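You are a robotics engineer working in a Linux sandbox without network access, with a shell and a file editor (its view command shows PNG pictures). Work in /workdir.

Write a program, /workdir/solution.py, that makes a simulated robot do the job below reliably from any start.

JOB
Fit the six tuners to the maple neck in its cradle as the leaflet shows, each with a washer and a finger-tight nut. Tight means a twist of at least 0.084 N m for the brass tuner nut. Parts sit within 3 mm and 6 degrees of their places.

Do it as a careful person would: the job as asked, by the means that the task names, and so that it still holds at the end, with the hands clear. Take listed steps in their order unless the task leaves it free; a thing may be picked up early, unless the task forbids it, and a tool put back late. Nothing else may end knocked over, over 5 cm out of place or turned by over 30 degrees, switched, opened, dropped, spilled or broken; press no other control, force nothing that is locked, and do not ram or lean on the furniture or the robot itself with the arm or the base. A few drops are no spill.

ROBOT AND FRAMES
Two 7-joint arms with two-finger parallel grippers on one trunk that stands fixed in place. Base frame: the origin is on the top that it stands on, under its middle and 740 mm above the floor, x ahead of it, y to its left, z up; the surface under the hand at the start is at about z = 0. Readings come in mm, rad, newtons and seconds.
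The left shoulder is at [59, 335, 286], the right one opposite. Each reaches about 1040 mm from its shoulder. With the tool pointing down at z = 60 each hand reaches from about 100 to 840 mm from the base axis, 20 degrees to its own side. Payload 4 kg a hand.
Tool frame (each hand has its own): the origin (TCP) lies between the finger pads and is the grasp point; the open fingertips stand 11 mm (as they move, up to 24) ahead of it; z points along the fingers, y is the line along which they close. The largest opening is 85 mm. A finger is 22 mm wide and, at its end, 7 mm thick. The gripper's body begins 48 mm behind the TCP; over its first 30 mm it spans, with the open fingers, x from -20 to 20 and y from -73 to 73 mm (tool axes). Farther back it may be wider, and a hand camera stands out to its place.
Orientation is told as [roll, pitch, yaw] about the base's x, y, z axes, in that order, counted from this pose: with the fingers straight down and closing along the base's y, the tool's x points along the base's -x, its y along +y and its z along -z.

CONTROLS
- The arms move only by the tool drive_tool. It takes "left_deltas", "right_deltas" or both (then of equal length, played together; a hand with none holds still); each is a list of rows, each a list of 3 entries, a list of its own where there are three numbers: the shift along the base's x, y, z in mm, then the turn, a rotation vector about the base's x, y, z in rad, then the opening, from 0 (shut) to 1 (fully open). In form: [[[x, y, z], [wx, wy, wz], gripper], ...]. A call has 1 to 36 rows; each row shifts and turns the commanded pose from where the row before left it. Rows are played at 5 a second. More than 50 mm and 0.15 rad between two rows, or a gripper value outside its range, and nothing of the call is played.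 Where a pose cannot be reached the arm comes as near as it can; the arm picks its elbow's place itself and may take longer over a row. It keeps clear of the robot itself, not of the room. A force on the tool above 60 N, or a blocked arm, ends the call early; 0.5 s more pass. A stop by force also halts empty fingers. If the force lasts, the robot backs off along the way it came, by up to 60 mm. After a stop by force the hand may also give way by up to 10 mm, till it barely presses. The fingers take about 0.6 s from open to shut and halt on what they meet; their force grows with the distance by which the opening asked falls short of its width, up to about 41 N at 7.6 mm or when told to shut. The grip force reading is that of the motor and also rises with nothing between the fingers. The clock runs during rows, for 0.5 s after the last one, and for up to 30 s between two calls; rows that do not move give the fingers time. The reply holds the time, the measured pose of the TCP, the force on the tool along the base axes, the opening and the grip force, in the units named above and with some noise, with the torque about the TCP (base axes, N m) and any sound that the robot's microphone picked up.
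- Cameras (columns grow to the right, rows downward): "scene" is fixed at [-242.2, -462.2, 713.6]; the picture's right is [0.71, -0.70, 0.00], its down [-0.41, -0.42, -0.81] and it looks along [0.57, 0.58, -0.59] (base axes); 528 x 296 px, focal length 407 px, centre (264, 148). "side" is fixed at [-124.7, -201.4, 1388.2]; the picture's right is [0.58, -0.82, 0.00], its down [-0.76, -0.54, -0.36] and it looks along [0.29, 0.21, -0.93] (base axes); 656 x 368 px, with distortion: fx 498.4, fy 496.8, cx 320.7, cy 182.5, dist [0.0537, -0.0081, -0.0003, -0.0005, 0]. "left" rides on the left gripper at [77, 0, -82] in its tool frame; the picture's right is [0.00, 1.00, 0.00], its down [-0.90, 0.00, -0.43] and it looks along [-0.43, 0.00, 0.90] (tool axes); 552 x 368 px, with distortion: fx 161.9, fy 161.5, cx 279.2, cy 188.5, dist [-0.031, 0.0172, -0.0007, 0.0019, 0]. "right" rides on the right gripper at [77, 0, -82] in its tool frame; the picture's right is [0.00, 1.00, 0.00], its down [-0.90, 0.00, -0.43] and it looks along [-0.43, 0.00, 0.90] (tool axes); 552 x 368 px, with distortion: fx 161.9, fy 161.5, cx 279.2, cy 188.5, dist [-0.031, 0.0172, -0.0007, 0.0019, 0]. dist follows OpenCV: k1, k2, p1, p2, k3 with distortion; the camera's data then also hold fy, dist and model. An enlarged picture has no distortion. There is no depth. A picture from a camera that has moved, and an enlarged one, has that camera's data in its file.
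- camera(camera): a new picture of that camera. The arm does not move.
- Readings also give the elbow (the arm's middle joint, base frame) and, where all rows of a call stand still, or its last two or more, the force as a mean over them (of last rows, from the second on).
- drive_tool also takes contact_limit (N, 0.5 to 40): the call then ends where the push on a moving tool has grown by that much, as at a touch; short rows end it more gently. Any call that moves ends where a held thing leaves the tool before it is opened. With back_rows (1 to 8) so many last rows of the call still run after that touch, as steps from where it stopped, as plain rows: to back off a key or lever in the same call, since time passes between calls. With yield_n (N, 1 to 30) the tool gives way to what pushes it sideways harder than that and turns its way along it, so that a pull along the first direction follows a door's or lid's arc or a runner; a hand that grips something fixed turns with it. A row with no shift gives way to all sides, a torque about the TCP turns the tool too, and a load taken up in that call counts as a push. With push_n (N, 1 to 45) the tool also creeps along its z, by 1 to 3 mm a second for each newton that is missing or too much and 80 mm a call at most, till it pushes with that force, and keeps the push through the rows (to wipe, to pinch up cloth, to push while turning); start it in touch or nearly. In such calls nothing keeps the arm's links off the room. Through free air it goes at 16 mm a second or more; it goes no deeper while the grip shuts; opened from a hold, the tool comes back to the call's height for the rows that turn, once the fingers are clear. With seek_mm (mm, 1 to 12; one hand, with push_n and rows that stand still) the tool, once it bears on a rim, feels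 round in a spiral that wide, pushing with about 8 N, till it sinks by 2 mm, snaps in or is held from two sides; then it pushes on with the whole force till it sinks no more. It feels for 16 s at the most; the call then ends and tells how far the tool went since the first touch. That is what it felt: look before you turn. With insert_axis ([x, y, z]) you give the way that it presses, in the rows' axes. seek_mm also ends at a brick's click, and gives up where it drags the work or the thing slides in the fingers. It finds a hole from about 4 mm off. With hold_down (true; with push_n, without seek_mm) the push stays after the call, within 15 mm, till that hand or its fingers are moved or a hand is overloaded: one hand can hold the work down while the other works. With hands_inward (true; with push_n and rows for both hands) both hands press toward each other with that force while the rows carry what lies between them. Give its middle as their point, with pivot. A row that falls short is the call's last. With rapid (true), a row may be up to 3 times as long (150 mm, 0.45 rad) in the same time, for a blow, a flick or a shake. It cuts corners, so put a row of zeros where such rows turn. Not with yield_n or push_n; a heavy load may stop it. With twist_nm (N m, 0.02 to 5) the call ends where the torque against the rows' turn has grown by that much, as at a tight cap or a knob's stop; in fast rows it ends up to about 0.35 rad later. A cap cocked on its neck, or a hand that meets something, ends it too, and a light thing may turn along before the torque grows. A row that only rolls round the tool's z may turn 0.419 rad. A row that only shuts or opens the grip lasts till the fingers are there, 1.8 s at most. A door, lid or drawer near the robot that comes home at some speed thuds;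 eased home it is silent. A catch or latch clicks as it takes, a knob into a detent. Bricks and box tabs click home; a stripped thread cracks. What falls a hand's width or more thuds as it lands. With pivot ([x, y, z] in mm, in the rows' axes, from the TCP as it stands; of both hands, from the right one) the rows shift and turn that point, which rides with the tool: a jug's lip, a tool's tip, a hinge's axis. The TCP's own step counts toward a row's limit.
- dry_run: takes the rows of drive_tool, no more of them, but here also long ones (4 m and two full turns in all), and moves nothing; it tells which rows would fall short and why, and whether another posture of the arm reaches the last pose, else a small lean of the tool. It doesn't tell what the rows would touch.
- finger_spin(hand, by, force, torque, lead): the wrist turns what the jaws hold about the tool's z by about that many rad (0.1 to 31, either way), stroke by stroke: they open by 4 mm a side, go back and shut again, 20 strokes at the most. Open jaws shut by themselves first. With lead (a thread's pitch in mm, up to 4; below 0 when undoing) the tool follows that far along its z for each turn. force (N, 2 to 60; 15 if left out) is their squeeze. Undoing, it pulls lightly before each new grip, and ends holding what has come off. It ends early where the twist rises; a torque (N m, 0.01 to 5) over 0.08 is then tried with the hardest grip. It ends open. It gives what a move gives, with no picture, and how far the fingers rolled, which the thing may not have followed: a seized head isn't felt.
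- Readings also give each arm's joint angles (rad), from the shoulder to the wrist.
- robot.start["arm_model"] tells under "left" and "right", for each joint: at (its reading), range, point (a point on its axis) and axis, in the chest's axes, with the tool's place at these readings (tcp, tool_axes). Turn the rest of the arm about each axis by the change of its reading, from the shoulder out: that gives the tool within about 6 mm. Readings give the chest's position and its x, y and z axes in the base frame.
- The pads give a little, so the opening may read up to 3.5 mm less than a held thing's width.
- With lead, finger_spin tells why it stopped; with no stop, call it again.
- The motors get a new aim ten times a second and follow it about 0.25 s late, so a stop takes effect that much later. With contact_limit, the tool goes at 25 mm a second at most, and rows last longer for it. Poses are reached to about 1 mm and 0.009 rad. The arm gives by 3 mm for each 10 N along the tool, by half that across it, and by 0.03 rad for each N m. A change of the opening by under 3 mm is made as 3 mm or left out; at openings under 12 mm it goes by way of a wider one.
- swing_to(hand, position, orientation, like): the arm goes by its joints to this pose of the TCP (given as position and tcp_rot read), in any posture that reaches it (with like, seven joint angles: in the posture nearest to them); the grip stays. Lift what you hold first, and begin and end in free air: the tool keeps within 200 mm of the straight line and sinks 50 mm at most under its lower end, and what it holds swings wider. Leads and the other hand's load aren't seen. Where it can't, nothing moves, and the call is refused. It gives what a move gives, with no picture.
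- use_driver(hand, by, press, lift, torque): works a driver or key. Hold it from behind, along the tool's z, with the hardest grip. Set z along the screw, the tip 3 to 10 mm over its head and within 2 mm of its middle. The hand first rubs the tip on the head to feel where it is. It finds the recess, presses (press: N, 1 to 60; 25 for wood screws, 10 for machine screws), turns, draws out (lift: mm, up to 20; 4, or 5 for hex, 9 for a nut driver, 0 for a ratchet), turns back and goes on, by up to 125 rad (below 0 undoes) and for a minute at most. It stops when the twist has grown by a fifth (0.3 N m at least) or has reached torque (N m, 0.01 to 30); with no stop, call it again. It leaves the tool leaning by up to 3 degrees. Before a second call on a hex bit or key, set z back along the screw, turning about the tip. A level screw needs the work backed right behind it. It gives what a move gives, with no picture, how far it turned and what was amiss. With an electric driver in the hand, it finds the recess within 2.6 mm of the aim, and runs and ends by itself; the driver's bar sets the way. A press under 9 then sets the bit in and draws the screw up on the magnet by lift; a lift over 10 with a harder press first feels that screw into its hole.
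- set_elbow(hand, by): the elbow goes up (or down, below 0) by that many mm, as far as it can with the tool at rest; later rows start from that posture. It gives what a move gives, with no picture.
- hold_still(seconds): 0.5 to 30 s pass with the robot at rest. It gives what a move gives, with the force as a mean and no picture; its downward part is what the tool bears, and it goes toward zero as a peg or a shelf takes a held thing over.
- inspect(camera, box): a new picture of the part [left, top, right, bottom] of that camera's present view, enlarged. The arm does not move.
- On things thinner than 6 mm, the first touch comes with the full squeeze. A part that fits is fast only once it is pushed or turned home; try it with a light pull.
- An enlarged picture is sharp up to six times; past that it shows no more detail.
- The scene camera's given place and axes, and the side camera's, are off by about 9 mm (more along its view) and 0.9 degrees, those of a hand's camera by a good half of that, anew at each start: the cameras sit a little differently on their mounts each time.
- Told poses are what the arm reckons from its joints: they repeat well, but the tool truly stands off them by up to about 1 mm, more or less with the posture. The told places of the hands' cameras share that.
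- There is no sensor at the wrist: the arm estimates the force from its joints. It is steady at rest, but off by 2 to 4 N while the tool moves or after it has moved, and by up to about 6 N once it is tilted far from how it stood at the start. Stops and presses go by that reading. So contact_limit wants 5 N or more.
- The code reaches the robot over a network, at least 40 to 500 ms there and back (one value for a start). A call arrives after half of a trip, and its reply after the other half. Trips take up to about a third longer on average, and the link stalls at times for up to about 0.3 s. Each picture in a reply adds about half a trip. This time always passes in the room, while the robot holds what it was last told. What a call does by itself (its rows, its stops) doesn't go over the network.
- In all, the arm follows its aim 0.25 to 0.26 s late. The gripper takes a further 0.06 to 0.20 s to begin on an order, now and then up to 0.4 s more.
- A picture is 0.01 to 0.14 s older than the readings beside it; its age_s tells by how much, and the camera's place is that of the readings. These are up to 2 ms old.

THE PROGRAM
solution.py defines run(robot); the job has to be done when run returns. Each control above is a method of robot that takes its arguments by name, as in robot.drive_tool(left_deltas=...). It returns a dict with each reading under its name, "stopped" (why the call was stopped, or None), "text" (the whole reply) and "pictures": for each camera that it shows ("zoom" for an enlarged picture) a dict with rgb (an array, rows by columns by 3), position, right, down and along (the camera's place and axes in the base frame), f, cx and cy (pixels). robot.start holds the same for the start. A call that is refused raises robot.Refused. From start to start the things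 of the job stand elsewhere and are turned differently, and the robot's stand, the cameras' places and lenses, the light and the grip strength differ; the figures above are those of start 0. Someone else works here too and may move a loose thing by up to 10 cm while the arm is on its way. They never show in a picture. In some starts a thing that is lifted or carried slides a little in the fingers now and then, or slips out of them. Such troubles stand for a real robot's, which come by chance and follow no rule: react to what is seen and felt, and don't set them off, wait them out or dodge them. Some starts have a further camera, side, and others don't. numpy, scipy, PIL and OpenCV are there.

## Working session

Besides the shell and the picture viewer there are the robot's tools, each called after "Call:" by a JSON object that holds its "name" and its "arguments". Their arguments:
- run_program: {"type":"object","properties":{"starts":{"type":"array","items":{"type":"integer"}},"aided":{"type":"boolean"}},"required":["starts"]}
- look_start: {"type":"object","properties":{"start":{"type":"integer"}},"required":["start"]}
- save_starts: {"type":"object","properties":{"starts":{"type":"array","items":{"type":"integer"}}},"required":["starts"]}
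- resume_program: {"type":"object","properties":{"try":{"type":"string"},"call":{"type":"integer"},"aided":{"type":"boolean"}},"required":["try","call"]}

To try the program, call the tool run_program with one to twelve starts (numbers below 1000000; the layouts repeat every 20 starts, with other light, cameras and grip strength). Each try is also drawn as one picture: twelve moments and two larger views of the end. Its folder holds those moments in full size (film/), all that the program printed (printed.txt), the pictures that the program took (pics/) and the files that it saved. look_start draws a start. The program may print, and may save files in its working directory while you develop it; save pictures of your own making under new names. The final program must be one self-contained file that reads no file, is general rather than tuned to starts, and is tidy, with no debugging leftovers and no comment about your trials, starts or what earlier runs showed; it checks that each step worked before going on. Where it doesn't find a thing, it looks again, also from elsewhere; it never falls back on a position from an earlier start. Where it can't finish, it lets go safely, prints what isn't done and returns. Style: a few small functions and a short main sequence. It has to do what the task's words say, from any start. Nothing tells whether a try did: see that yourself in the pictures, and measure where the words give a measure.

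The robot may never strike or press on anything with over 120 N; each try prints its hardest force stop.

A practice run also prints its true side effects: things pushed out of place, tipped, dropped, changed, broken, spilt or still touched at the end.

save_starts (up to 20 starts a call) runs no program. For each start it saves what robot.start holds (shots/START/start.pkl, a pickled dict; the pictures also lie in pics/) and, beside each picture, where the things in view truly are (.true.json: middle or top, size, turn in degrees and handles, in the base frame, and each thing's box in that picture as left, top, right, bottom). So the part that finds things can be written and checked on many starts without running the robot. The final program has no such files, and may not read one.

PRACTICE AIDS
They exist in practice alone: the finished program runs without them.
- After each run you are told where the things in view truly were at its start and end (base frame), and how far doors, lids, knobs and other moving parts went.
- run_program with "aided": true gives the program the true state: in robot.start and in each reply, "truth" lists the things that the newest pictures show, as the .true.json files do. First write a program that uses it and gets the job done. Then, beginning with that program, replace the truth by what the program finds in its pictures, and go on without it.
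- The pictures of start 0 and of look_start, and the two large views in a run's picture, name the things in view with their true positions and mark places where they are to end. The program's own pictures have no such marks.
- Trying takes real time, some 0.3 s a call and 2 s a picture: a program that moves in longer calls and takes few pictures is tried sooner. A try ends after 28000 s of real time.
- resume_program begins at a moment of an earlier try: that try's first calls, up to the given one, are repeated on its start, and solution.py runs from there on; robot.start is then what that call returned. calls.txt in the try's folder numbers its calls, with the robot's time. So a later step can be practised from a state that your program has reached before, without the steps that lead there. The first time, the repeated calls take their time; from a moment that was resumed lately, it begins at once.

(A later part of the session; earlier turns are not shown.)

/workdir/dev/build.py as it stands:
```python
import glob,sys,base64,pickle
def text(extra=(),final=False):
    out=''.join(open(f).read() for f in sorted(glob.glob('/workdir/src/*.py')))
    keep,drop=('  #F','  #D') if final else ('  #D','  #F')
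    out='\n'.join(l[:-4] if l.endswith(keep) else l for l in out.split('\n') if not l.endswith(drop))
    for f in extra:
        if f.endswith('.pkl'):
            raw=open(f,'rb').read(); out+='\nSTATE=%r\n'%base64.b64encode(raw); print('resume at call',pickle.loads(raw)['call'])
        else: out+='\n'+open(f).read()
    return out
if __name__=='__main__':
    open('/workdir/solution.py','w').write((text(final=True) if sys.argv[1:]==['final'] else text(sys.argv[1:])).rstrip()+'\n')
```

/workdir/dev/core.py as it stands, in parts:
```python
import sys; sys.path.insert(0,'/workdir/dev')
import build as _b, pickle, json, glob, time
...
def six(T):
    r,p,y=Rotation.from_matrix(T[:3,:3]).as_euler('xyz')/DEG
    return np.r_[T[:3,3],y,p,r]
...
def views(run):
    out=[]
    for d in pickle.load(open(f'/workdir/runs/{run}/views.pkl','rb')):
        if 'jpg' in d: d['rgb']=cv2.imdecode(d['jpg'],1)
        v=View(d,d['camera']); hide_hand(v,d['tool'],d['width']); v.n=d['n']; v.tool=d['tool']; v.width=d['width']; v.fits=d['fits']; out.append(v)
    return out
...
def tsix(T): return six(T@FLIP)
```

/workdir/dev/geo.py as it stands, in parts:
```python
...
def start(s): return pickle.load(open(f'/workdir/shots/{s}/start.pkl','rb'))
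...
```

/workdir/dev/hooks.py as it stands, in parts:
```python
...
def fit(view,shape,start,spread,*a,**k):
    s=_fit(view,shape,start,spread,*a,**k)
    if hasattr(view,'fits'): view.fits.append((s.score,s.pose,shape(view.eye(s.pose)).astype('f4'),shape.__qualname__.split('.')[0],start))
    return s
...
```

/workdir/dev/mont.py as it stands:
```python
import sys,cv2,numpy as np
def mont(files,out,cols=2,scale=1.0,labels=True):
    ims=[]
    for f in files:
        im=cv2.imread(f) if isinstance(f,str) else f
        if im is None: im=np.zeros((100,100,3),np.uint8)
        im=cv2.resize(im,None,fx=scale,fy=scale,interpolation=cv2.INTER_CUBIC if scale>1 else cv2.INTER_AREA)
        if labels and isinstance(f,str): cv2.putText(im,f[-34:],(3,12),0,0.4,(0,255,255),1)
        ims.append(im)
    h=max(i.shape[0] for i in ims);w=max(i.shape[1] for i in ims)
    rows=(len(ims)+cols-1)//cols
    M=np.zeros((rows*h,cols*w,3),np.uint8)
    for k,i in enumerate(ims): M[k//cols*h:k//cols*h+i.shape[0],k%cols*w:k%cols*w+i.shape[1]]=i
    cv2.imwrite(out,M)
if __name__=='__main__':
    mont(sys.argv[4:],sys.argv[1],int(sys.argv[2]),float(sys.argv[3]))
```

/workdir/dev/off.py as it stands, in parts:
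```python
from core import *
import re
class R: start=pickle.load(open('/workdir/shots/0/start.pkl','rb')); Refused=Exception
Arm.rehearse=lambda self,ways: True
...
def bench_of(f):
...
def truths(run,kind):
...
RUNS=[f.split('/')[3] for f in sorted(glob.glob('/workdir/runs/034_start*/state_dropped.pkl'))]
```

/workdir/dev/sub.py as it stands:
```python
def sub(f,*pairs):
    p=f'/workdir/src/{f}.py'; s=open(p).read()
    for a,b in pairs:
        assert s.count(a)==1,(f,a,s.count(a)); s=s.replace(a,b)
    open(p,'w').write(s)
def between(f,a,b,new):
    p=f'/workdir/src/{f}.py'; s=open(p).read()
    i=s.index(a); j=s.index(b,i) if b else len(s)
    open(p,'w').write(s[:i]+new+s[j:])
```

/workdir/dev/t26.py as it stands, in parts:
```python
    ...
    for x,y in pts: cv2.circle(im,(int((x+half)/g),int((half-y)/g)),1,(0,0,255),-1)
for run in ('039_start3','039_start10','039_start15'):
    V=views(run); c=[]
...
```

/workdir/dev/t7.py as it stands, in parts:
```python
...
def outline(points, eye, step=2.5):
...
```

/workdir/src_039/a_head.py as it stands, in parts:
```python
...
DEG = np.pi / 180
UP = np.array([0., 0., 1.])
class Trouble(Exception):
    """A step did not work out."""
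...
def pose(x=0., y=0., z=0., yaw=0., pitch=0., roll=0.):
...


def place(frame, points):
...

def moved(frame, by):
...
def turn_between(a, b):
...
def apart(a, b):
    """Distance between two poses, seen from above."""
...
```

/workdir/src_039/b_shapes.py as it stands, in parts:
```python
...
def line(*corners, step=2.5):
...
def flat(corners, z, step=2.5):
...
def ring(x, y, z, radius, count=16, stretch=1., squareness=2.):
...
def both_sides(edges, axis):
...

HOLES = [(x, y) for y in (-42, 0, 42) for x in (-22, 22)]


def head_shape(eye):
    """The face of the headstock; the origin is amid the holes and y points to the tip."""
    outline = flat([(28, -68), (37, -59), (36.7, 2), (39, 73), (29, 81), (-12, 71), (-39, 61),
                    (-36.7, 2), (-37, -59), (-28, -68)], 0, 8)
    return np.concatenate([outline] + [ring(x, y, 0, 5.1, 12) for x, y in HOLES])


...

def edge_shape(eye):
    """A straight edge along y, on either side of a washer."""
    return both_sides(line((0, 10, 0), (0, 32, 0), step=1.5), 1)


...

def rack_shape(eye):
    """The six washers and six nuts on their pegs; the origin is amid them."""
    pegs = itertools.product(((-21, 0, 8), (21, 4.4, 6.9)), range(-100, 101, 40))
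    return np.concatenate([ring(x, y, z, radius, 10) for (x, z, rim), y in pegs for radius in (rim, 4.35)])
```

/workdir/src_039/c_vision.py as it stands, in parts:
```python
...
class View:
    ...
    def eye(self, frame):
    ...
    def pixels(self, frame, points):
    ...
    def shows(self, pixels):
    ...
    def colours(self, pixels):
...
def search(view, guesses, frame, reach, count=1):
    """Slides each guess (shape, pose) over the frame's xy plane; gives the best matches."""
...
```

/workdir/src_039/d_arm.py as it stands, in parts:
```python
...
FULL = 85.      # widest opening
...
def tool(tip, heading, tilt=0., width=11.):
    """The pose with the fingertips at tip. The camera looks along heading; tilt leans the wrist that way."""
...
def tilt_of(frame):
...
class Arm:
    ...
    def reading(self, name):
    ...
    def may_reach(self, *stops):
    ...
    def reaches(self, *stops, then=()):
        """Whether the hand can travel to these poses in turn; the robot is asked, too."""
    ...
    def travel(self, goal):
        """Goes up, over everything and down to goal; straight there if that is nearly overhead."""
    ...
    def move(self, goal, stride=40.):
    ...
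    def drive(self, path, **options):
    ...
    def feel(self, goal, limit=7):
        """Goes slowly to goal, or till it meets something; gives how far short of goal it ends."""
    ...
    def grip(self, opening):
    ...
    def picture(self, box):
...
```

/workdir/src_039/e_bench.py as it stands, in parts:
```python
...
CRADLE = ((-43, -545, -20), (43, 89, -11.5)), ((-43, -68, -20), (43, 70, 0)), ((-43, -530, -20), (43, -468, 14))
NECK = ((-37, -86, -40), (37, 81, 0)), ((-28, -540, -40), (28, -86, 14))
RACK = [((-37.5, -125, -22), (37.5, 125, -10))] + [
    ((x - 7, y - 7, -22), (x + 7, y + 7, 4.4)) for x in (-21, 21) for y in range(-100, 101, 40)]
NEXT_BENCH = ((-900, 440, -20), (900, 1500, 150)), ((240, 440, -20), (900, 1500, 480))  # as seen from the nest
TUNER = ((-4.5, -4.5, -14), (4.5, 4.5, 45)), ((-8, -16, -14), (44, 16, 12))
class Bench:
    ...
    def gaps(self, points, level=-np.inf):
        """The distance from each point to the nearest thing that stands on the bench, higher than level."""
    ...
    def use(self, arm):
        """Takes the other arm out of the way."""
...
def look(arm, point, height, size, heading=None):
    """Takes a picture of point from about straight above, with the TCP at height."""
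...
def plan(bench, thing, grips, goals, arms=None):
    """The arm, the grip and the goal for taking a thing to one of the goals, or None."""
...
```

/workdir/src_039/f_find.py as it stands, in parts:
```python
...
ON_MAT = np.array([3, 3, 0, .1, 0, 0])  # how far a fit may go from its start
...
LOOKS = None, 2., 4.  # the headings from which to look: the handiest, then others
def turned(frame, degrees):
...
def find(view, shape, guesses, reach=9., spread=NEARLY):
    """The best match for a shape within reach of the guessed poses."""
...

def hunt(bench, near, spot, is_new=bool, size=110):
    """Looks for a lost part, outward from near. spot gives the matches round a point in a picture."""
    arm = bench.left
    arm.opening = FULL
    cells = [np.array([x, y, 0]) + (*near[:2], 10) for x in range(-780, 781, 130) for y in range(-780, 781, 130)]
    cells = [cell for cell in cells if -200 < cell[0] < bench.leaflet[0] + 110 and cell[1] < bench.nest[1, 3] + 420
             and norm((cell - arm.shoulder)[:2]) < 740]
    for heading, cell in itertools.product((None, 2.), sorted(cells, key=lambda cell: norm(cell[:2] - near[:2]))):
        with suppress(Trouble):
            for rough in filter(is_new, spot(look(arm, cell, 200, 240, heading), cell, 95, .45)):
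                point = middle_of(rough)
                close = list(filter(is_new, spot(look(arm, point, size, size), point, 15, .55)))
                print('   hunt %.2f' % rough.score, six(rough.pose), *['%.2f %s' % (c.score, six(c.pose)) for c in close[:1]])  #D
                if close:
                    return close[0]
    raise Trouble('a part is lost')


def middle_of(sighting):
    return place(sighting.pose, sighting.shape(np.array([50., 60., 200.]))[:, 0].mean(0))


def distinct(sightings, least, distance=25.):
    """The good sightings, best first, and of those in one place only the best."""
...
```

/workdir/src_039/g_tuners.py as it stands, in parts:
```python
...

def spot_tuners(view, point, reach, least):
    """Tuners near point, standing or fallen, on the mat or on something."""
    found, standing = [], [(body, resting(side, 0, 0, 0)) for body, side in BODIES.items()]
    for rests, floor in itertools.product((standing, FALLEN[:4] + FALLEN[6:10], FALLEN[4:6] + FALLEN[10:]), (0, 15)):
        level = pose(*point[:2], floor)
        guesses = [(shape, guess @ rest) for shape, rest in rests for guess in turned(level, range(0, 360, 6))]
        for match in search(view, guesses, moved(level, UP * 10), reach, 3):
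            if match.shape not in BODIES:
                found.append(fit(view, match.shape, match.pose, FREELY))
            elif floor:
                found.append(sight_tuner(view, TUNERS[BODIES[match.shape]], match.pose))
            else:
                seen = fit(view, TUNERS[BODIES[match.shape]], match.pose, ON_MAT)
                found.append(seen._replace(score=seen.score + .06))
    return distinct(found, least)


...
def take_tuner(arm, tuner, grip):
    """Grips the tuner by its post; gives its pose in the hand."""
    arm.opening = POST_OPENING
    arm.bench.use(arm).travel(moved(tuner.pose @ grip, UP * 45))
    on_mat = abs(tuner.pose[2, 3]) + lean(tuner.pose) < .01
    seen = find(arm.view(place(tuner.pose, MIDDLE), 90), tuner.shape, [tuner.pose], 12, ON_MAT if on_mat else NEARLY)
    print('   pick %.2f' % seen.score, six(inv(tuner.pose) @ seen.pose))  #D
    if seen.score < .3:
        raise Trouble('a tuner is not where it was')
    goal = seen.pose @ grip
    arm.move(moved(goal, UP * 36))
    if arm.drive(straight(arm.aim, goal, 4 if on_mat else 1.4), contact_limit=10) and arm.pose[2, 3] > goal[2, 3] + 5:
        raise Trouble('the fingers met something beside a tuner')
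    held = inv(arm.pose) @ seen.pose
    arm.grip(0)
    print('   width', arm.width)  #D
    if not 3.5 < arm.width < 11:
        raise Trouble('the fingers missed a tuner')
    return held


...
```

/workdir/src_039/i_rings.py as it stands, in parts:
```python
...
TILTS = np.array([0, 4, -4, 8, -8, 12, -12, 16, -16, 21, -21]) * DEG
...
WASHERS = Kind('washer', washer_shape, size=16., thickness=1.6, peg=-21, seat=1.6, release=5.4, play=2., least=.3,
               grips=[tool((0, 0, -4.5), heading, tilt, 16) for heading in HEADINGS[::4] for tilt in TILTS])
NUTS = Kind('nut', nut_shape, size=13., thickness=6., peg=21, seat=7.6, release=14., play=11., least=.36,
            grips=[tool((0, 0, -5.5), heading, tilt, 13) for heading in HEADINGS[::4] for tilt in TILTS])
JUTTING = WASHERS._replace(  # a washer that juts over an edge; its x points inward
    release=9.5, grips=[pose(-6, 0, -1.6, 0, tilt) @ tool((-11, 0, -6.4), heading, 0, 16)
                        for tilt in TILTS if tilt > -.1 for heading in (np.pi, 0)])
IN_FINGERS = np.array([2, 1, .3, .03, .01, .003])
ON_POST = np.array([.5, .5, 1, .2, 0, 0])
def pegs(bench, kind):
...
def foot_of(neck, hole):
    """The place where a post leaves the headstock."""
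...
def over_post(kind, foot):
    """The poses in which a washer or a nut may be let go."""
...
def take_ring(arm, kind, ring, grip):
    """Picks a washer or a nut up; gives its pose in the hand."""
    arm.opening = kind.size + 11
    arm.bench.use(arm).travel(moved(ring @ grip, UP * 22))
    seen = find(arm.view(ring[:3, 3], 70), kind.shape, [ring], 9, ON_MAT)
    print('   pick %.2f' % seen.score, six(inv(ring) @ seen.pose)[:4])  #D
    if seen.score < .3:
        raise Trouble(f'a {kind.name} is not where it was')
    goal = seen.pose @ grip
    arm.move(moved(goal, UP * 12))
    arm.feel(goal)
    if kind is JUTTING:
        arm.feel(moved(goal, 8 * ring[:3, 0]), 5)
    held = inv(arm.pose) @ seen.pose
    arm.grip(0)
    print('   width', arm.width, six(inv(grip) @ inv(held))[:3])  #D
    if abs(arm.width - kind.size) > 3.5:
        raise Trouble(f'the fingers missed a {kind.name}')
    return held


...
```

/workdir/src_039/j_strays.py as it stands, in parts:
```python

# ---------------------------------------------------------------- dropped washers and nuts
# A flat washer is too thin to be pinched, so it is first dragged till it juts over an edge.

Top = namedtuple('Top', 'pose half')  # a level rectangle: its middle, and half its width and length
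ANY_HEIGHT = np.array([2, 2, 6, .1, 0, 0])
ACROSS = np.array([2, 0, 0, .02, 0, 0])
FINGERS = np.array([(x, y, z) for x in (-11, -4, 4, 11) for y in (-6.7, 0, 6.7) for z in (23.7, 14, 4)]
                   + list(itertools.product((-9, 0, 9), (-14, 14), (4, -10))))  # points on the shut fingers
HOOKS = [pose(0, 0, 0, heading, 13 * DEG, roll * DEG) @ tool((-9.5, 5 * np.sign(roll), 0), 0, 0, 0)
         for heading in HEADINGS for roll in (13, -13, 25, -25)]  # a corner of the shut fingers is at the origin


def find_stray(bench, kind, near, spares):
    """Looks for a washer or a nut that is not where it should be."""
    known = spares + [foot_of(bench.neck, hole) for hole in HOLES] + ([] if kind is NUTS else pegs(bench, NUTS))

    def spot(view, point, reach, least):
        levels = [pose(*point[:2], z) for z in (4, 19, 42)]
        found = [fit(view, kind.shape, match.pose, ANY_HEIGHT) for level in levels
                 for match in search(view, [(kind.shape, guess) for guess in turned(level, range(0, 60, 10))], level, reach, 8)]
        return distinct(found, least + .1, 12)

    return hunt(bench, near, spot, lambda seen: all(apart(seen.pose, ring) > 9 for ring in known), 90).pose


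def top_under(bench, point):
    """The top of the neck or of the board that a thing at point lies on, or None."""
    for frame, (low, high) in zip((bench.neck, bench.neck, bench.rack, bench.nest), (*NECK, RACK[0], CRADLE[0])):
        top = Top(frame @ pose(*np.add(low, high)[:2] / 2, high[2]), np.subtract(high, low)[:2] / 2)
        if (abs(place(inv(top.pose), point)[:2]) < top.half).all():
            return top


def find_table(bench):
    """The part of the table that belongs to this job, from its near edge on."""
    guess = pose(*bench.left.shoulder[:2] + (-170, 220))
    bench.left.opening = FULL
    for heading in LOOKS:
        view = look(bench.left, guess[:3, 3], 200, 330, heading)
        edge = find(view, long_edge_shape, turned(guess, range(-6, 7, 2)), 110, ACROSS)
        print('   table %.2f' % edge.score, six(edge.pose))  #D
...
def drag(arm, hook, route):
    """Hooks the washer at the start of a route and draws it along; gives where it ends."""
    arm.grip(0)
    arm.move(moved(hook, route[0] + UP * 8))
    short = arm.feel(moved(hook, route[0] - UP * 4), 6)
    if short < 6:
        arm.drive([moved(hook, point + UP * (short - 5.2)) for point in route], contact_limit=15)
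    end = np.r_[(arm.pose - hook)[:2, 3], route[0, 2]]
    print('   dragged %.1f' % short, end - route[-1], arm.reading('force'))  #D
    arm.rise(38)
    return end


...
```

View /workdir/view/a.png

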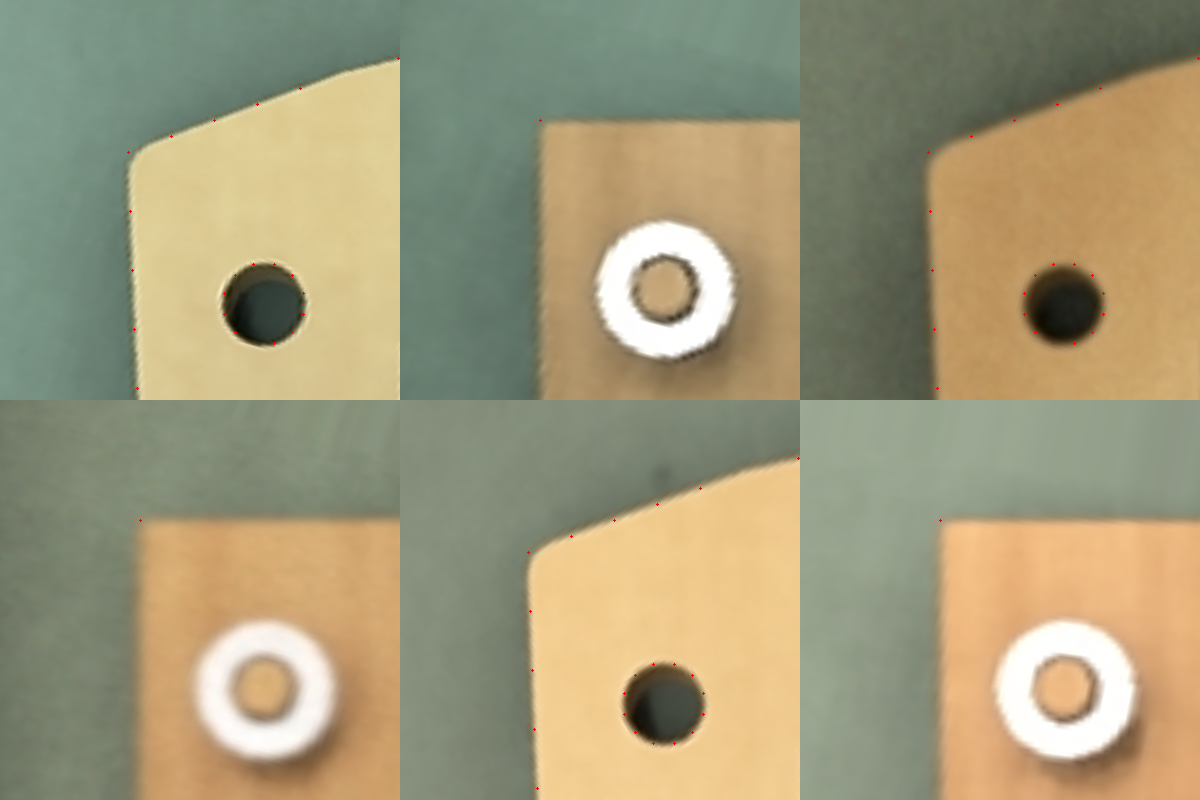

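```bash
cd /workdir; cat > /tmp/p.py <<'EOF'
import sys; sys.path.insert(0,'/workdir/dev')
from sub import *
sub('b_shapes',("""HOLES = [(x, y) for y in (-42, 0, 42) for x in (-22, 22)]
""","""HOLES = [(x, y) for y in (-42, 0, 42) for x in (-22, 22)]
HEAD = (28, -68), (37, -59), (36.7, 2), (39, 73), (29, 81), (-12, 71), (-39, 61), (-36.7, 2), (-37, -59), (-28, -68)
"""),("""    outline = flat([(28, -68), (37, -59), (36.7, 2), (39, 73), (29, 81), (-12, 71), (-39, 61),
                    (-36.7, 2), (-37, -59), (-28, -68)], 0, 8)
    return np.concatenate([outline] + [ring(x, y, 0, 5.1, 12) for x, y in HOLES])""","""    return np.concatenate([flat(HEAD, 0, 8)] + [ring(x, y, 0, 5.1, 12) for x, y in HOLES])"""))
between('b_shapes','def edge_shape','def rack_shape','''def corner_shape(spread, span):
    """Two edges that run from the origin to either side of x, spread apart by that angle each."""
    return lambda eye: both_sides(line(*np.outer(span, (np.cos(spread), np.sin(spread), 0)), step=span[1] / 30), 1)


''')
between('f_find','def hunt','def middle_of','''def hunt(bench, near, spot, is_new, size=110):
    """Looks for a lost part, outward from near. spot gives the new matches round a point in a picture."""
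    arm = bench.left
    arm.opening = FULL
    cells = [np.array([x, y, 0]) + (*near[:2], 10) for x in range(-780, 781, 130) for y in range(-780, 781, 130)]
    cells = [cell for cell in cells if -200 < cell[0] < bench.leaflet[0] + 110 and cell[1] < bench.nest[1, 3] + 420
             and norm((cell - arm.shoulder)[:2]) < 740]
    for heading, cell in itertools.product((None, 2.), sorted(cells, key=lambda cell: norm(cell[:2] - near[:2]))):
        with suppress(Trouble):
            for rough in filter(is_new, spot(look(arm, cell, 200, 240, heading), cell, 95, .45, is_new)):
                point = middle_of(rough)
                close = list(filter(is_new, spot(look(arm, point, size, size), point, 15, .55, is_new)))
                print('   hunt %.2f' % rough.score, six(rough.pose), *['%.2f %s' % (c.score, six(c.pose)) for c in close[:1]])  #D
                if close:
                    return close[0]
    raise Trouble('a part is lost')


''')
sub('g_tuners',("def spot_tuners(view, point, reach, least):","def spot_tuners(view, point, reach, least, is_new):"),
("for match in search(view, guesses, moved(level, UP * 10), reach, 3):","for match in list(filter(is_new, search(view, guesses, moved(level, UP * 10), reach, 12)))[:3]:"))
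between('i_rings','JUTTING =','IN_FINGERS','''JUTTING = WASHERS._replace(  # a washer that juts over a corner; its x points inward
    release=8., grips=[pose(.8, 0, -1.6, 0, tilt) @ tool((-11, 0, -4.4), heading, 0, 16)
                       for tilt in TILTS if tilt > -.1 for heading in (np.pi, 0)])
''')
sub('i_rings',("""    if kind is JUTTING:
        arm.feel(moved(goal, 8 * ring[:3, 0]), 5)
""",""),("""    held = inv(arm.pose) @ seen.pose
    arm.grip(0)
    print('   width', arm.width, six(inv(grip) @ inv(held))[:3])  #D
""","""    arm.grip(0)
    while kind is JUTTING and 16.3 < arm.width < 22 and norm((goal - arm.aim)[:3, 3]) < 3:  # they met the corner
        print('   corner', arm.width)  #D
        back = moved(arm.aim, (15.2 - arm.width) / 2 * ring[:3, 0])
        arm.grip(kind.size + 8)
        arm.move(back)
        arm.grip(0)
    held = inv(arm.pose) @ seen.pose
    print('   width', arm.width, six(inv(grip) @ inv(held))[:3])  #D
"""))
open('/workdir/src/j_strays.py','w').write('''
# ---------------------------------------------------------------- dropped washers and nuts
# A flat washer is too thin to be pinched, so it is first dragged till it juts over a corner of
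# the top that it lies on. A top is given by its corners, counterclockwise.

Corner = namedtuple('Corner', 'pose spread')  # x points inward, and each edge is spread off x by that angle
ANY_HEIGHT = np.array([2, 2, 6, .1, 0, 0])
SLIDING = np.array([2, 2, 0, .02, 0, 0])
FINGERS = np.array([(x, y, z) for x in (-11, -4, 4, 11) for y in (-6.7, 0, 6.7) for z in (23.7, 14, 4)]
                   + list(itertools.product((-9, 0, 9), (-14, 14), (4, -10))))  # points on the shut fingers
HOOKS = [pose(0, 0, 0, heading, 14 * DEG, roll * DEG) @ tool((-9.5, 5 * np.sign(roll), 0), 0, 0, 0)
         for heading in HEADINGS for roll in (14, -14, 25, -25)]  # a corner of the shut fingers is at the origin


def find_stray(bench, kind, near, spares):
    """Looks for a washer or a nut that is not where it should be."""
    known = spares + [foot_of(bench.neck, hole) for hole in HOLES] + ([] if kind is NUTS else pegs(bench, NUTS))

    def spot(view, point, reach, least, is_new):
        found = []
        for level in (pose(*point[:2], z) for z in (4, 19, 42)):
            matches = search(view, [(kind.shape, guess) for guess in turned(level, range(0, 60, 10))], level, reach, 20)
            found += [fit(view, kind.shape, match.pose, ANY_HEIGHT) for match in list(filter(is_new, matches))[:6]]
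        return distinct(found, least + .1, 12)

    return hunt(bench, near, spot, lambda seen: all(apart(seen.pose, ring) > 9 for ring in known), 90).pose


def rectangle(frame, low, high):
    return place(frame, [(x[0], y[1], high[2]) for x, y in ((low, low), (high, low), (high, high), (low, high))])


def inward_normals(top):
    along = np.roll(top, -1, 0) - top
    return np.cross(UP, along / norm(along, axis=1, keepdims=True))


def depth_in(top, points):
    """How far points lie inside a top's outline."""
    return (points @ inward_normals(top).T - (top * inward_normals(top)).sum(1)).min(-1)


def top_under(bench, point):
    """The top of the neck or of the board that a thing at point lies on, or None."""
    tops = [place(bench.neck, [(x, y, 0) for x, y in HEAD]), rectangle(bench.neck, *NECK[1]),
            rectangle(bench.rack, *RACK[0]), rectangle(bench.nest, *CRADLE[0])]
    return next((top for top in tops if depth_in(top, point) > -1), None)


def find_table(bench):
    """The table's top, as far as it belongs to this job; it is found by its near left corner."""
    guess, shape = pose(-120, bench.nest[1, 3] + 435, 0, -45 * DEG), corner_shape(45 * DEG, (2, 80))
    bench.left.opening = FULL
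    for heading in LOOKS:
        view = look(bench.left, place(guess, (40, 0, 0)), 200, 330, heading)
        seen = find(view, shape, turned(guess, range(-4, 5, 2)), 90, SLIDING)
        print('   table %.2f' % seen.score, six(seen.pose))  #D
        if seen.score > .3:
            return rectangle(seen.pose @ pose(yaw=45 * DEG), (0, -1000, 0), (800, 0, 0))
    raise Trouble('the corner of the table is not to be seen')


def corners_of(bench, top, goals):
    """The corners of a top from which a jutting washer can be taken to one of the goals."""
    normals, corners = inward_normals(top), []
    for point, before, after in zip(top, np.roll(normals, 1, 0), normals):
        x, y, _ = before + after
        corner = Corner(pose(*point, np.arctan2(y, x)), np.arccos(-before @ after) / 2)
        room = bench.gaps(place(corner.pose, [(-4, -15, 0), (-4, 15, 0)]), point[2] - 5).min()
        if corner.spread < 1 and room > 11.5 and (point[2] > 1 or point is top[3] or (point == top[3]).all()) and any(
                arm.may_reach(corner.pose @ pose(6) @ grip) and any(arm.may_reach(goal @ grip) for goal in goals)
                for arm in bench.arms for grip in JUTTING.grips):
            corners.append(corner)
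    return corners


def route_to_corner(bench, top, start, corners):
    """Points along a roomy way over a top, from start to just short of one of the corners; and that corner."""
    grid = np.stack(np.meshgrid(*[np.arange(low, high, 4.) for low, high in zip(top.min(0), top.max(0))][:2], start[2]))
    grid = grid.reshape(3, -1).T
    cells = KDTree(grid[depth_in(top, grid) > 9])
    room = np.minimum(bench.gaps(cells.data + UP, start[2] + 2), depth_in(top, cells.data) + 6)
    toll = 1 + (30 / np.maximum(room - 5, .5)) ** 2
    graph = cells.sparse_distance_matrix(cells, 9.5, output_type='coo_matrix')
    graph.data *= toll[graph.row] + toll[graph.col]
    ends = cells.query([place(corner.pose, (14, 0, 0)) for corner in corners])[1]
    _, onward, _ = dijkstra(graph, indices=ends, min_only=True, return_predecessors=True)
    route = [cells.query(start)[1]]
    while onward[route[-1]] >= 0:
        route.append(onward[route[-1]])
    return np.array([start, *cells.data[route[1:]]]), corners[list(ends).index(route[-1])]


def hook_for(bench, route, hooks):
    """The arm and the hook that can follow a route the farthest, and that part of the route."""
    options = []
    for hook in hooks:
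        points = route[:, None] + place(hook, FINGERS)
        room = bench.gaps(points.reshape(-1, 3), route[0, 2] + 2).reshape(len(route), -1).min(1)
        for arm in bench.arms:
            hitches = (i for i, point in enumerate(route) if room[i] < .5 or not arm.may_reach(moved(hook, point)))
            part = route[:next(hitches, None)]
            if len(part) > 1:
                drawn = np.diff(part, axis=0)  # a hook holds best toward where it leans
                worth = norm(drawn, axis=1).sum() - drawn.sum(0) @ hook[:3, 2]
                options.append((worth * min(room[:len(part)].min(), 4), arm, hook, part))
    for _, arm, hook, part in sorted(options, key=lambda option: -option[0]):
        if arm.reaches(moved(hook, part[0]), then=[moved(hook, point) for point in part[1:]]):
            print('   hook', arm.side, tsix(hook)[3:], len(part), len(route), part[-1])  #D
            return arm, hook, part
    raise Trouble('a washer is out of reach')


def sight_flat(arm, hook, point):
    """Looks at a flat washer near point from over its hook; gives the picture and where the washer is."""
    arm.bench.use(arm).grip(40)
    arm.travel(moved(hook, point + UP * 38))
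    view = arm.view(point, 90)
    seen = find(view, washer_shape, [pose(*point + UP * WASHERS.thickness)], 12, ON_MAT)
    print('   flat %.2f' % seen.score, seen.pose[:3, 3] - point)  #D
    if seen.score < .3:
        raise Trouble('a washer is not where it was')
    return view, seen.pose[:3, 3] - UP * WASHERS.thickness


def drag(arm, hook, route):
    """Hooks the washer at the start of a route and draws it along; gives where the hook ends."""
    arm.grip(0)
    arm.move(moved(hook, route[0] + UP * 8))
    short = arm.feel(moved(hook, route[0] - UP * 4), 6)
    if short < 6.5:
        arm.drive([moved(hook, point + UP * (short - 6)) for point in route], contact_limit=15)
    end = np.r_[(arm.pose - hook)[:2, 3], route[0, 2]]
    print('   dragged %.1f' % short, end - route[-1], arm.reading('force'))  #D
    arm.drive([moved(arm.aim, UP * 4), moved(arm.aim, UP * 8), moved(arm.aim, UP * 38)])
    return end


def jut_out(bench, point, corner):
    """Draws a washer that is near a corner on, till it juts over on both sides; gives its pose."""
    width = 8 / np.tan(corner.spread)  # this far in, the corner is as wide as the washer
    arm, hook, _ = hook_for(bench, np.array([point, corner.pose[:3, 3]]), HOOKS)
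    lag, spare, end = np.zeros(3), 4., None
    for _ in range(7):
        view, point = sight_flat(arm, hook, point)
        seen = find(view, corner_shape(corner.spread, (12, 28)), [corner.pose], 6, SLIDING)
        inside, aside, _ = place(inv(seen.pose), point)
        print('   corner %.2f inside %.1f aside %.1f' % (seen.score, inside, aside), six(inv(corner.pose) @ seen.pose))  #D
        if inside < width - .6 and abs(aside) < 1.6:
            return seen.pose @ pose(inside, aside, WASHERS.thickness)
        if end is not None and norm(end - point) < 5.5:
            lag, spare = end - point, max(spare - 3, 0)
        goal = place(seen.pose, (width / 2 + 2 + spare, 0, 0))
        end = drag(arm, hook, np.linspace(point, goal, 8) + lag)
        point = end - lag
    raise Trouble('a washer does not get to a corner')


def bring_to_corner(bench, point, goals):
    top = top_under(bench, point)
    top = find_table(bench) if top is None else top
    point, corners, hooks = np.r_[point[:2], top[0, 2]], corners_of(bench, top, goals), HOOKS
    for _ in range(16 if corners else 0):
        route, corner = route_to_corner(bench, top, point, corners)
        if apart(pose(*point), corner.pose) < 22:
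            return jut_out(bench, point, corner)
        arm, hook, route = hook_for(bench, route, hooks)
        _, route[0] = sight_flat(arm, hook, point)
        _, point = sight_flat(arm, hook, drag(arm, hook, route))
        stuck = norm(point - route[0]) < 3
        hooks = [other for other in hooks if norm(turn_between(other, hook)) > .3] if stuck else HOOKS
    raise Trouble('a washer does not get to a corner')


def make_ready(bench, kind, ring, foot):
    """Sees to it that a washer or a nut can be gripped and taken to a post; gives how, and its pose."""
    for peg in pegs(bench, kind):
        if apart(ring, peg) < 3:
            return kind, moved(ring, (peg - ring)[:3, 3])
    if kind is WASHERS:
        return JUTTING, bring_to_corner(bench, ring[:3, 3], over_post(JUTTING, foot))
    top = top_under(bench, ring[:3, 3])
    return kind, moved(ring, UP * ((0 if top is None else top[0, 2]) + kind.thickness - ring[2, 3]))
''')
EOF
python3 /tmp/p.py; cd dev; cat > t24.py <<'EOF'
from off import *
import io,contextlib
for run in RUNS:
    b,st=bench_of(f'/workdir/runs/{run}/state_dropped.pkl')
    table=rectangle(pose(b.nest[0,3]-328,b.nest[1,3]+435),(0,-1000,0),(800,0,0)); out=['%s %s:'%(run[9:],table[3,:2].round())]
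    for p,tilt in truths(run,'her'):
        if 8<tilt<172: out.append('tilted'); continue
        t=time.time(); top=top_under(b,p); top=table if top is None else top; lev=top[0,2]; s='%d'%lev
        if abs(lev+1-p[2])>3: out.append('z%d/%d'%(p[2],lev)); continue
        point=np.r_[p[:2],lev]; L=corners_of(b,top,over_post(JUTTING,foot_of(b.neck,HOLES[len(out)%6]))); legs=''
        try:
          with contextlib.redirect_stdout(io.StringIO()):
            if not L: raise Trouble
            for k in range(16):
                route,c=route_to_corner(b,top,point,L)
                if apart(pose(*point),c.pose)<22:
                    arm,h,_=hook_for(b,np.array([point,c.pose[:3,3]]),HOOKS); legs+='+'+arm.side[0]+'%.1f'%(h[:3,2]@c.pose[:3,0]); break
                arm,h,route=hook_for(b,route,HOOKS); point=route[-1]; legs+=arm.side[0]
        except Trouble: legs+=('FAIL' if L else 'NOCORNER')+str(place(inv(b.nest),point)[:2].round())
        out.append(s+legs+'(%.0fs)'%(time.time()-t))
    print(*out,flush=True)
EOF
timeout 550 python3 t24.py 2>&1 | cut -c1-220
```

```text
0 [-122.  730.]: 0NOCORNER[ 10. 134.](0s) 39NOCORNER[7. 8.](0s) 0NOCORNER[  64. -123.](0s) 39NOCORNER[-9. 43.](0s) 0NOCORNER[  89. -130.](0s) 0NOCORNER[-58. -38.](0s)
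10 [-171. 1031.]: 11l+l0.0(0s) 0NOCORNER[ 54. -45.](0s) 11lrll+l0.0(1s) z9/54 tilted 11ll+l0.0(1s)
12 [-122.  731.]: 39NOCORNER[37. 23.](0s) 0NOCORNER[  73. -127.](0s) tilted z9/53 11l+l0.1(1s) 0NOCORNER[  59. -217.](0s)
14 [-172. 1030.]: z21/11 0NOCORNER[  67. -145.](0s) 39NOCORNER[ 34. -25.](0s) 11lll+l0.0(1s) 0NOCORNER[ 55. -82.](0s) 11rr+r0.0(2s)
15 [-72. 780.]: 0NOCORNER[  94. -103.](0s) 40NOCORNER[ 7. 33.](0s) 0NOCORNER[55. 38.](0s) 0NOCORNER[  76. -189.](0s) 0NOCORNER[ 89. -64.](0s) 11ll+l0.2(1s)
16 [-172. 1030.]: 0NOCORNER[ 90. -80.](0s) 40NOCORNER[-19.  24.](0s) 11llr+r-0.2(2s) 0NOCORNER[  52. -175.](0s) 40NOCORNER[ 28. -53.](0s) 0NOCORNER[  53. -160.](0s)
18 [-123. 1030.]: 40NOCORNER[ 9. 65.](0s) 0NOCORNER[  53. -171.](0s) 0NOCORNER[ 56. -91.](0s) 40NOCORNER[-26.  34.](0s) tilted 40NOCORNER[-20. -40.](0s)
3 [-71. 682.]: 0NOCORNER[ 82. -83.](0s) 39NOCORNER[19. 18.](0s) 11rl+l-0.3(1s) tilted 11lrl+l-0.3(1s) 53l+l0.5(0s)
8 [-122.  730.]: 0NOCORNER[  94. -126.](0s) 0NOCORNER[  54. -138.](0s) tilted 0NOCORNER[  68. -128.](0s) 39NOCORNER[ 22. -41.](0s) 0NOCORNER[  71. -235.](0s)
9 [-122.  730.]: 39NOCORNER[38. 24.](0s) 0NOCORNER[-61.  60.](0s) 11ll+l0.0(1s) 0NOCORNER[  53. -192.](0s) 0NOCORNER[ 61. -86.](0s) 0NOCORNER[  62. -120.](0s)
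```

```bash
cd /workdir; cat > /tmp/p.py <<'EOF'
import sys; sys.path.insert(0,'/workdir/dev')
from sub import *
sub('e_bench',("NEXT_BENCH = ((-900, 440, -20), (900, 1500, 150))","NEXT_BENCH = ((-225, 440, -20), (900, 1500, 150))"))
sub('j_strays',("""        room = bench.gaps(place(corner.pose, [(-4, -15, 0), (-4, 15, 0)]), point[2] - 5).min()
        if corner.spread < 1 and room > 11.5 and (point[2] > 1 or point is top[3] or (point == top[3]).all()) and any(
""","""        room = bench.gaps(place(corner.pose, [(-4, -15, 0), (-4, 15, 0)]), point[2] + 2).min()
        if corner.spread < 1 and room > 11.5 and any(
"""),("(0, -1000, 0), (800, 0, 0))","(0, -2200, 0), (800, 0, 0))"),
("""    grid = np.stack(np.meshgrid(*[np.arange(low, high, 4.) for low, high in zip(top.min(0), top.max(0))][:2], start[2]))
    grid = grid.reshape(3, -1).T
""","""    stops = np.array([start] + [corner.pose[:3, 3] for corner in corners])[:, :2]
    ticks = [np.arange(low - 260, high + 260, 4) for low, high in zip(stops.min(0), stops.max(0))]
    grid = np.array(list(itertools.product(*ticks, start[2:])))
"""))
EOF
python3 /tmp/p.py; cd dev; sed -i 's/(0,-1000,0)/(0,-2200,0)/' t24.py; timeout 550 python3 t24.py 2>&1 | cut -c1-220
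```

```text
0 [-122.  730.]: 0l+l0.5(1s) 39r+r-0.3(1s) 0ll+l0.5(3s) 39rr+r-0.3(1s) 0ll+l0.5(3s) 0NOCORNER[-58. -38.](0s)
10 [-171. 1031.]: 11+l0.0(0s) 0FAIL[ 54. -45.](1s) 11llll+l0.0(1s) z9/54 tilted 11lll+l0.0(1s)
12 [-122.  731.]: 39rr+l-0.4(1s) 0NOCORNER[  73. -127.](0s) tilted z9/53 11l+l0.1(1s) 0NOCORNER[  59. -217.](0s)
14 [-172. 1030.]: z21/11 0lll+l0.1(3s) 39lll+l0.3(0s) 11lll+l0.0(1s) 0ll+l0.1(2s) 11rr+r0.0(1s)
15 [-72. 780.]: 0ll+l0.5(3s) 40r+r-0.0(1s) 0FAIL[55. 38.](1s) 0ll+l0.5(3s) 0ll+l0.5(3s) 11ll+l0.2(1s)
16 [-172. 1030.]: 0ll+l0.1(3s) 40lll+l0.4(0s) 11llr+r-0.2(2s) 0lll+l0.1(3s) 40ll+l0.3(0s) 0ll+l0.1(2s)
18 [-123. 1030.]: 40l+l0.3(0s) 0ll+l0.1(2s) 0ll+l0.1(2s) 40lll+l0.3(0s) tilted 40FAIL[-20. -40.](0s)
3 [-71. 682.]: 0ll+l0.5(3s) 39l+r0.1(1s) 11rl+l-0.3(1s) tilted 11lrl+l-0.3(1s) 53l+l0.5(1s)
8 [-122.  730.]: 0ll+l0.5(3s) 0NOCORNER[  54. -138.](0s) tilted 0NOCORNER[  68. -128.](0s) 39FAIL[ 22. -41.](0s) 0NOCORNER[  71. -235.](0s)
9 [-122.  730.]: 39rlr+r-0.3(2s) 0NOCORNER[-61.  60.](0s) 11ll+l0.0(1s) 0NOCORNER[  53. -192.](0s) 0ll+l0.5(3s) 0NOCORNER[  62. -120.](0s)
```

```bash
cd /workdir; cat > /tmp/p.py <<'EOF'
import sys; sys.path.insert(0,'/workdir/dev')
from sub import *
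sub('i_rings',("""pose(.8, 0, -1.6, 0, tilt) @ tool((-11, 0, -4.4), heading, 0, 16)
                       for tilt in TILTS if tilt > -.1 for heading in (np.pi, 0)])""","""pose(.8, 0, -1.6, 0, tilt * DEG) @ tool((-11, 0, -4.4), heading, 0, 16)
                       for tilt in range(-6, 37, 6) for heading in (np.pi, 0)])"""))
EOF
python3 /tmp/p.py; cd dev; cat > t27.py <<'EOF'
from off import *
for f in sorted(glob.glob('/workdir/runs/0[23][489]_start*/state_fit_neck.pkl')):
    b,st=bench_of(f); key=tuple(np.round(b.nest[:2,3]/50))
    if key in globals().setdefault('seen',set()): continue
    seen.add(key)
    table=rectangle(pose(b.nest[0,3]-328,b.nest[1,3]+435),(0,-2200,0),(800,0,0)); out=[]
    for top in (table,top_under(b,b.neck[:3,3]),top_under(b,b.rack[:3,3])):
        s=''
        for h in HOLES:
            G=over_post(JUTTING,foot_of(b.neck,h)); C=corners_of(b,top,G)
            if C and top is not None and len(top)>4 or len(C)==1:
                c=plan(b,C[0].pose@pose(6,0,1.6),JUTTING.grips,G); s+=' %s%d'%(c[0].side[0],round(tilt_of(c[1])/DEG)) if c else ' ?'
            else: s+=' #%d'%len(C)
        out.append(s)
    print(f.split('/')[3],b.nest[:2,3].round(),' |'.join(out))
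EOF
python3 t27.py
```

```text
028_start1 [206. 545.]  l-6 l0 l0 l0 l0 l0 | l-36 l-36 l-36 l-36 l-36 l-36 | #4 #4 #4 #4 #4 #4
028_start2 [157. 545.]  l-12 l-12 l0 l0 l0 l0 | l-36 l-36 l-36 l-36 l-36 l-36 | #4 #4 #4 #4 #4 #4
028_start4 [208. 595.]  #2 l-6 l-6 l-6 l-6 l-6 | l-36 l-36 l-36 l-36 l-36 l-36 | #4 #4 #4 #4 #4 #4
028_start5 [257. 246.]  l6 l0 l-6 l0 #0 l6 | l-36 l-36 l-36 l-36 l-36 l-36 | #4 #4 #4 #4 #4 #4
028_start6 [256. 345.]  l-18 l6 l-18 l6 l-12 l6 | l-36 l-36 l-36 l-36 l-36 l-36 | #4 #4 #4 #4 #4 #4
034_start0 [206. 295.]  #0 l-12 #0 #0 #0 #0 | l-36 l-36 l-36 l-36 l-36 l-36 | #4 #4 #4 #4 #4 #4
034_start10 [157. 596.]  l-12 #2 l-12 l-12 l-12 l-12 | l-36 l-36 l-36 l-36 l-36 l-36 | #4 #4 #4 #4 #4 #4
039_start11 [207. 196.]  l-6 l-6 #0 l-6 #0 #0 | l-36 l-36 l-36 l-36 l-36 l-36 | #4 #4 #4 #4 #4 #4
```

```bash
cd /workdir/dev; cat > t28.py <<'EOF'
from core import *
from off import bench_of
ims=[]
for run in ('039_start3','039_start15'):
    b,st=bench_of(f'/workdir/runs/{run}/state_fit_washers.pkl'); P=pegs(b,WASHERS); c=[]
    st0=pickle.load(open(f'/workdir/runs/{run}/state_fit_neck.pkl','rb'))
    for v in views(run):
        if v.n>st['call']:
            for p in P:
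                u=v.pixels(p,np.array([[0,0,-10.],[0,0,6]])); e=v.eye(p)
                if v.shows(u).all() and abs(u-(276,184)).max(0)[0]<240 and abs(u-(276,184)).max(0)[1]<150 and norm(e)<200: c.append((np.hypot(*e[:2])/e[2],v,p))
    c.sort(key=lambda c:-c[0])
    for ob,v,p in c[:3:2]:
        e=v.eye(p); F=p@pose(yaw=np.arctan2(e[1],e[0]))@pose(pitch=90*DEG)@pose(yaw=90*DEG); g=.1
        t=np.arange(-20,20,g); Q=np.stack(np.meshgrid(t,-t,0.),-1)[:,:,0]
        im=np.clip(np.exp(v.colours(v.pixels(F,Q)))-20,0,255).astype('u1')[...,::-1].copy()
        for z in range(-10,11,5): cv2.line(im,(190,int((20-z)/g)),(210,int((20-z)/g)),(0,0,255),1)
        cv2.putText(im,'ob %.0f'%(np.arctan(ob)/DEG),(5,15),0,.5,(0,255,255)); ims.append(im)
mont(ims,'/workdir/view/a.png',4,1)
EOF
python3 t28.py
```

```text
Traceback (most recent call last):
  File "/workdir/dev/t28.py", line 19, in <module>
    mont(ims,'/workdir/view/a.png',4,1)
    ~~~~^^^^^^^^^^^^^^^^^^^^^^^^^^^^^^^
  File "/workdir/dev/mont.py", line 10, in mont
    h=max(i.shape[0] for i in ims);w=max(i.shape[1] for i in ims)
ValueError: max() iterable argument is empty
```

View /workdir/view/a.png

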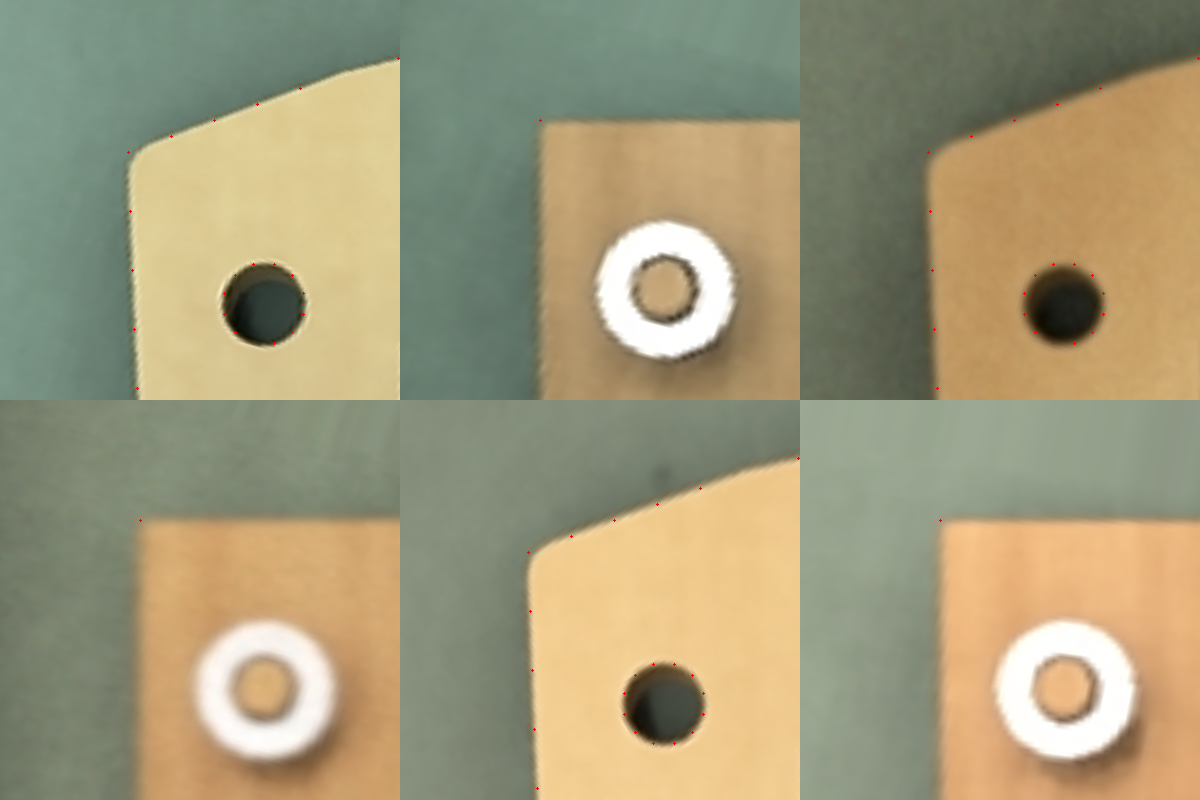

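```bash
cd /workdir/dev; sed -i "s/for run in ('039_start3','039_start15')/for run in ('034_start3','034_start14')/; s/state_fit_washers/state_dropped/; s/if v.n>st\['call'\]:/if v.n>st['call']-1:/; /st0=/d; s/norm(e)<200/norm(e)<260/" t28.py; python3 t28.py 2>&1 | tail -2
```

```text
(no output)
```

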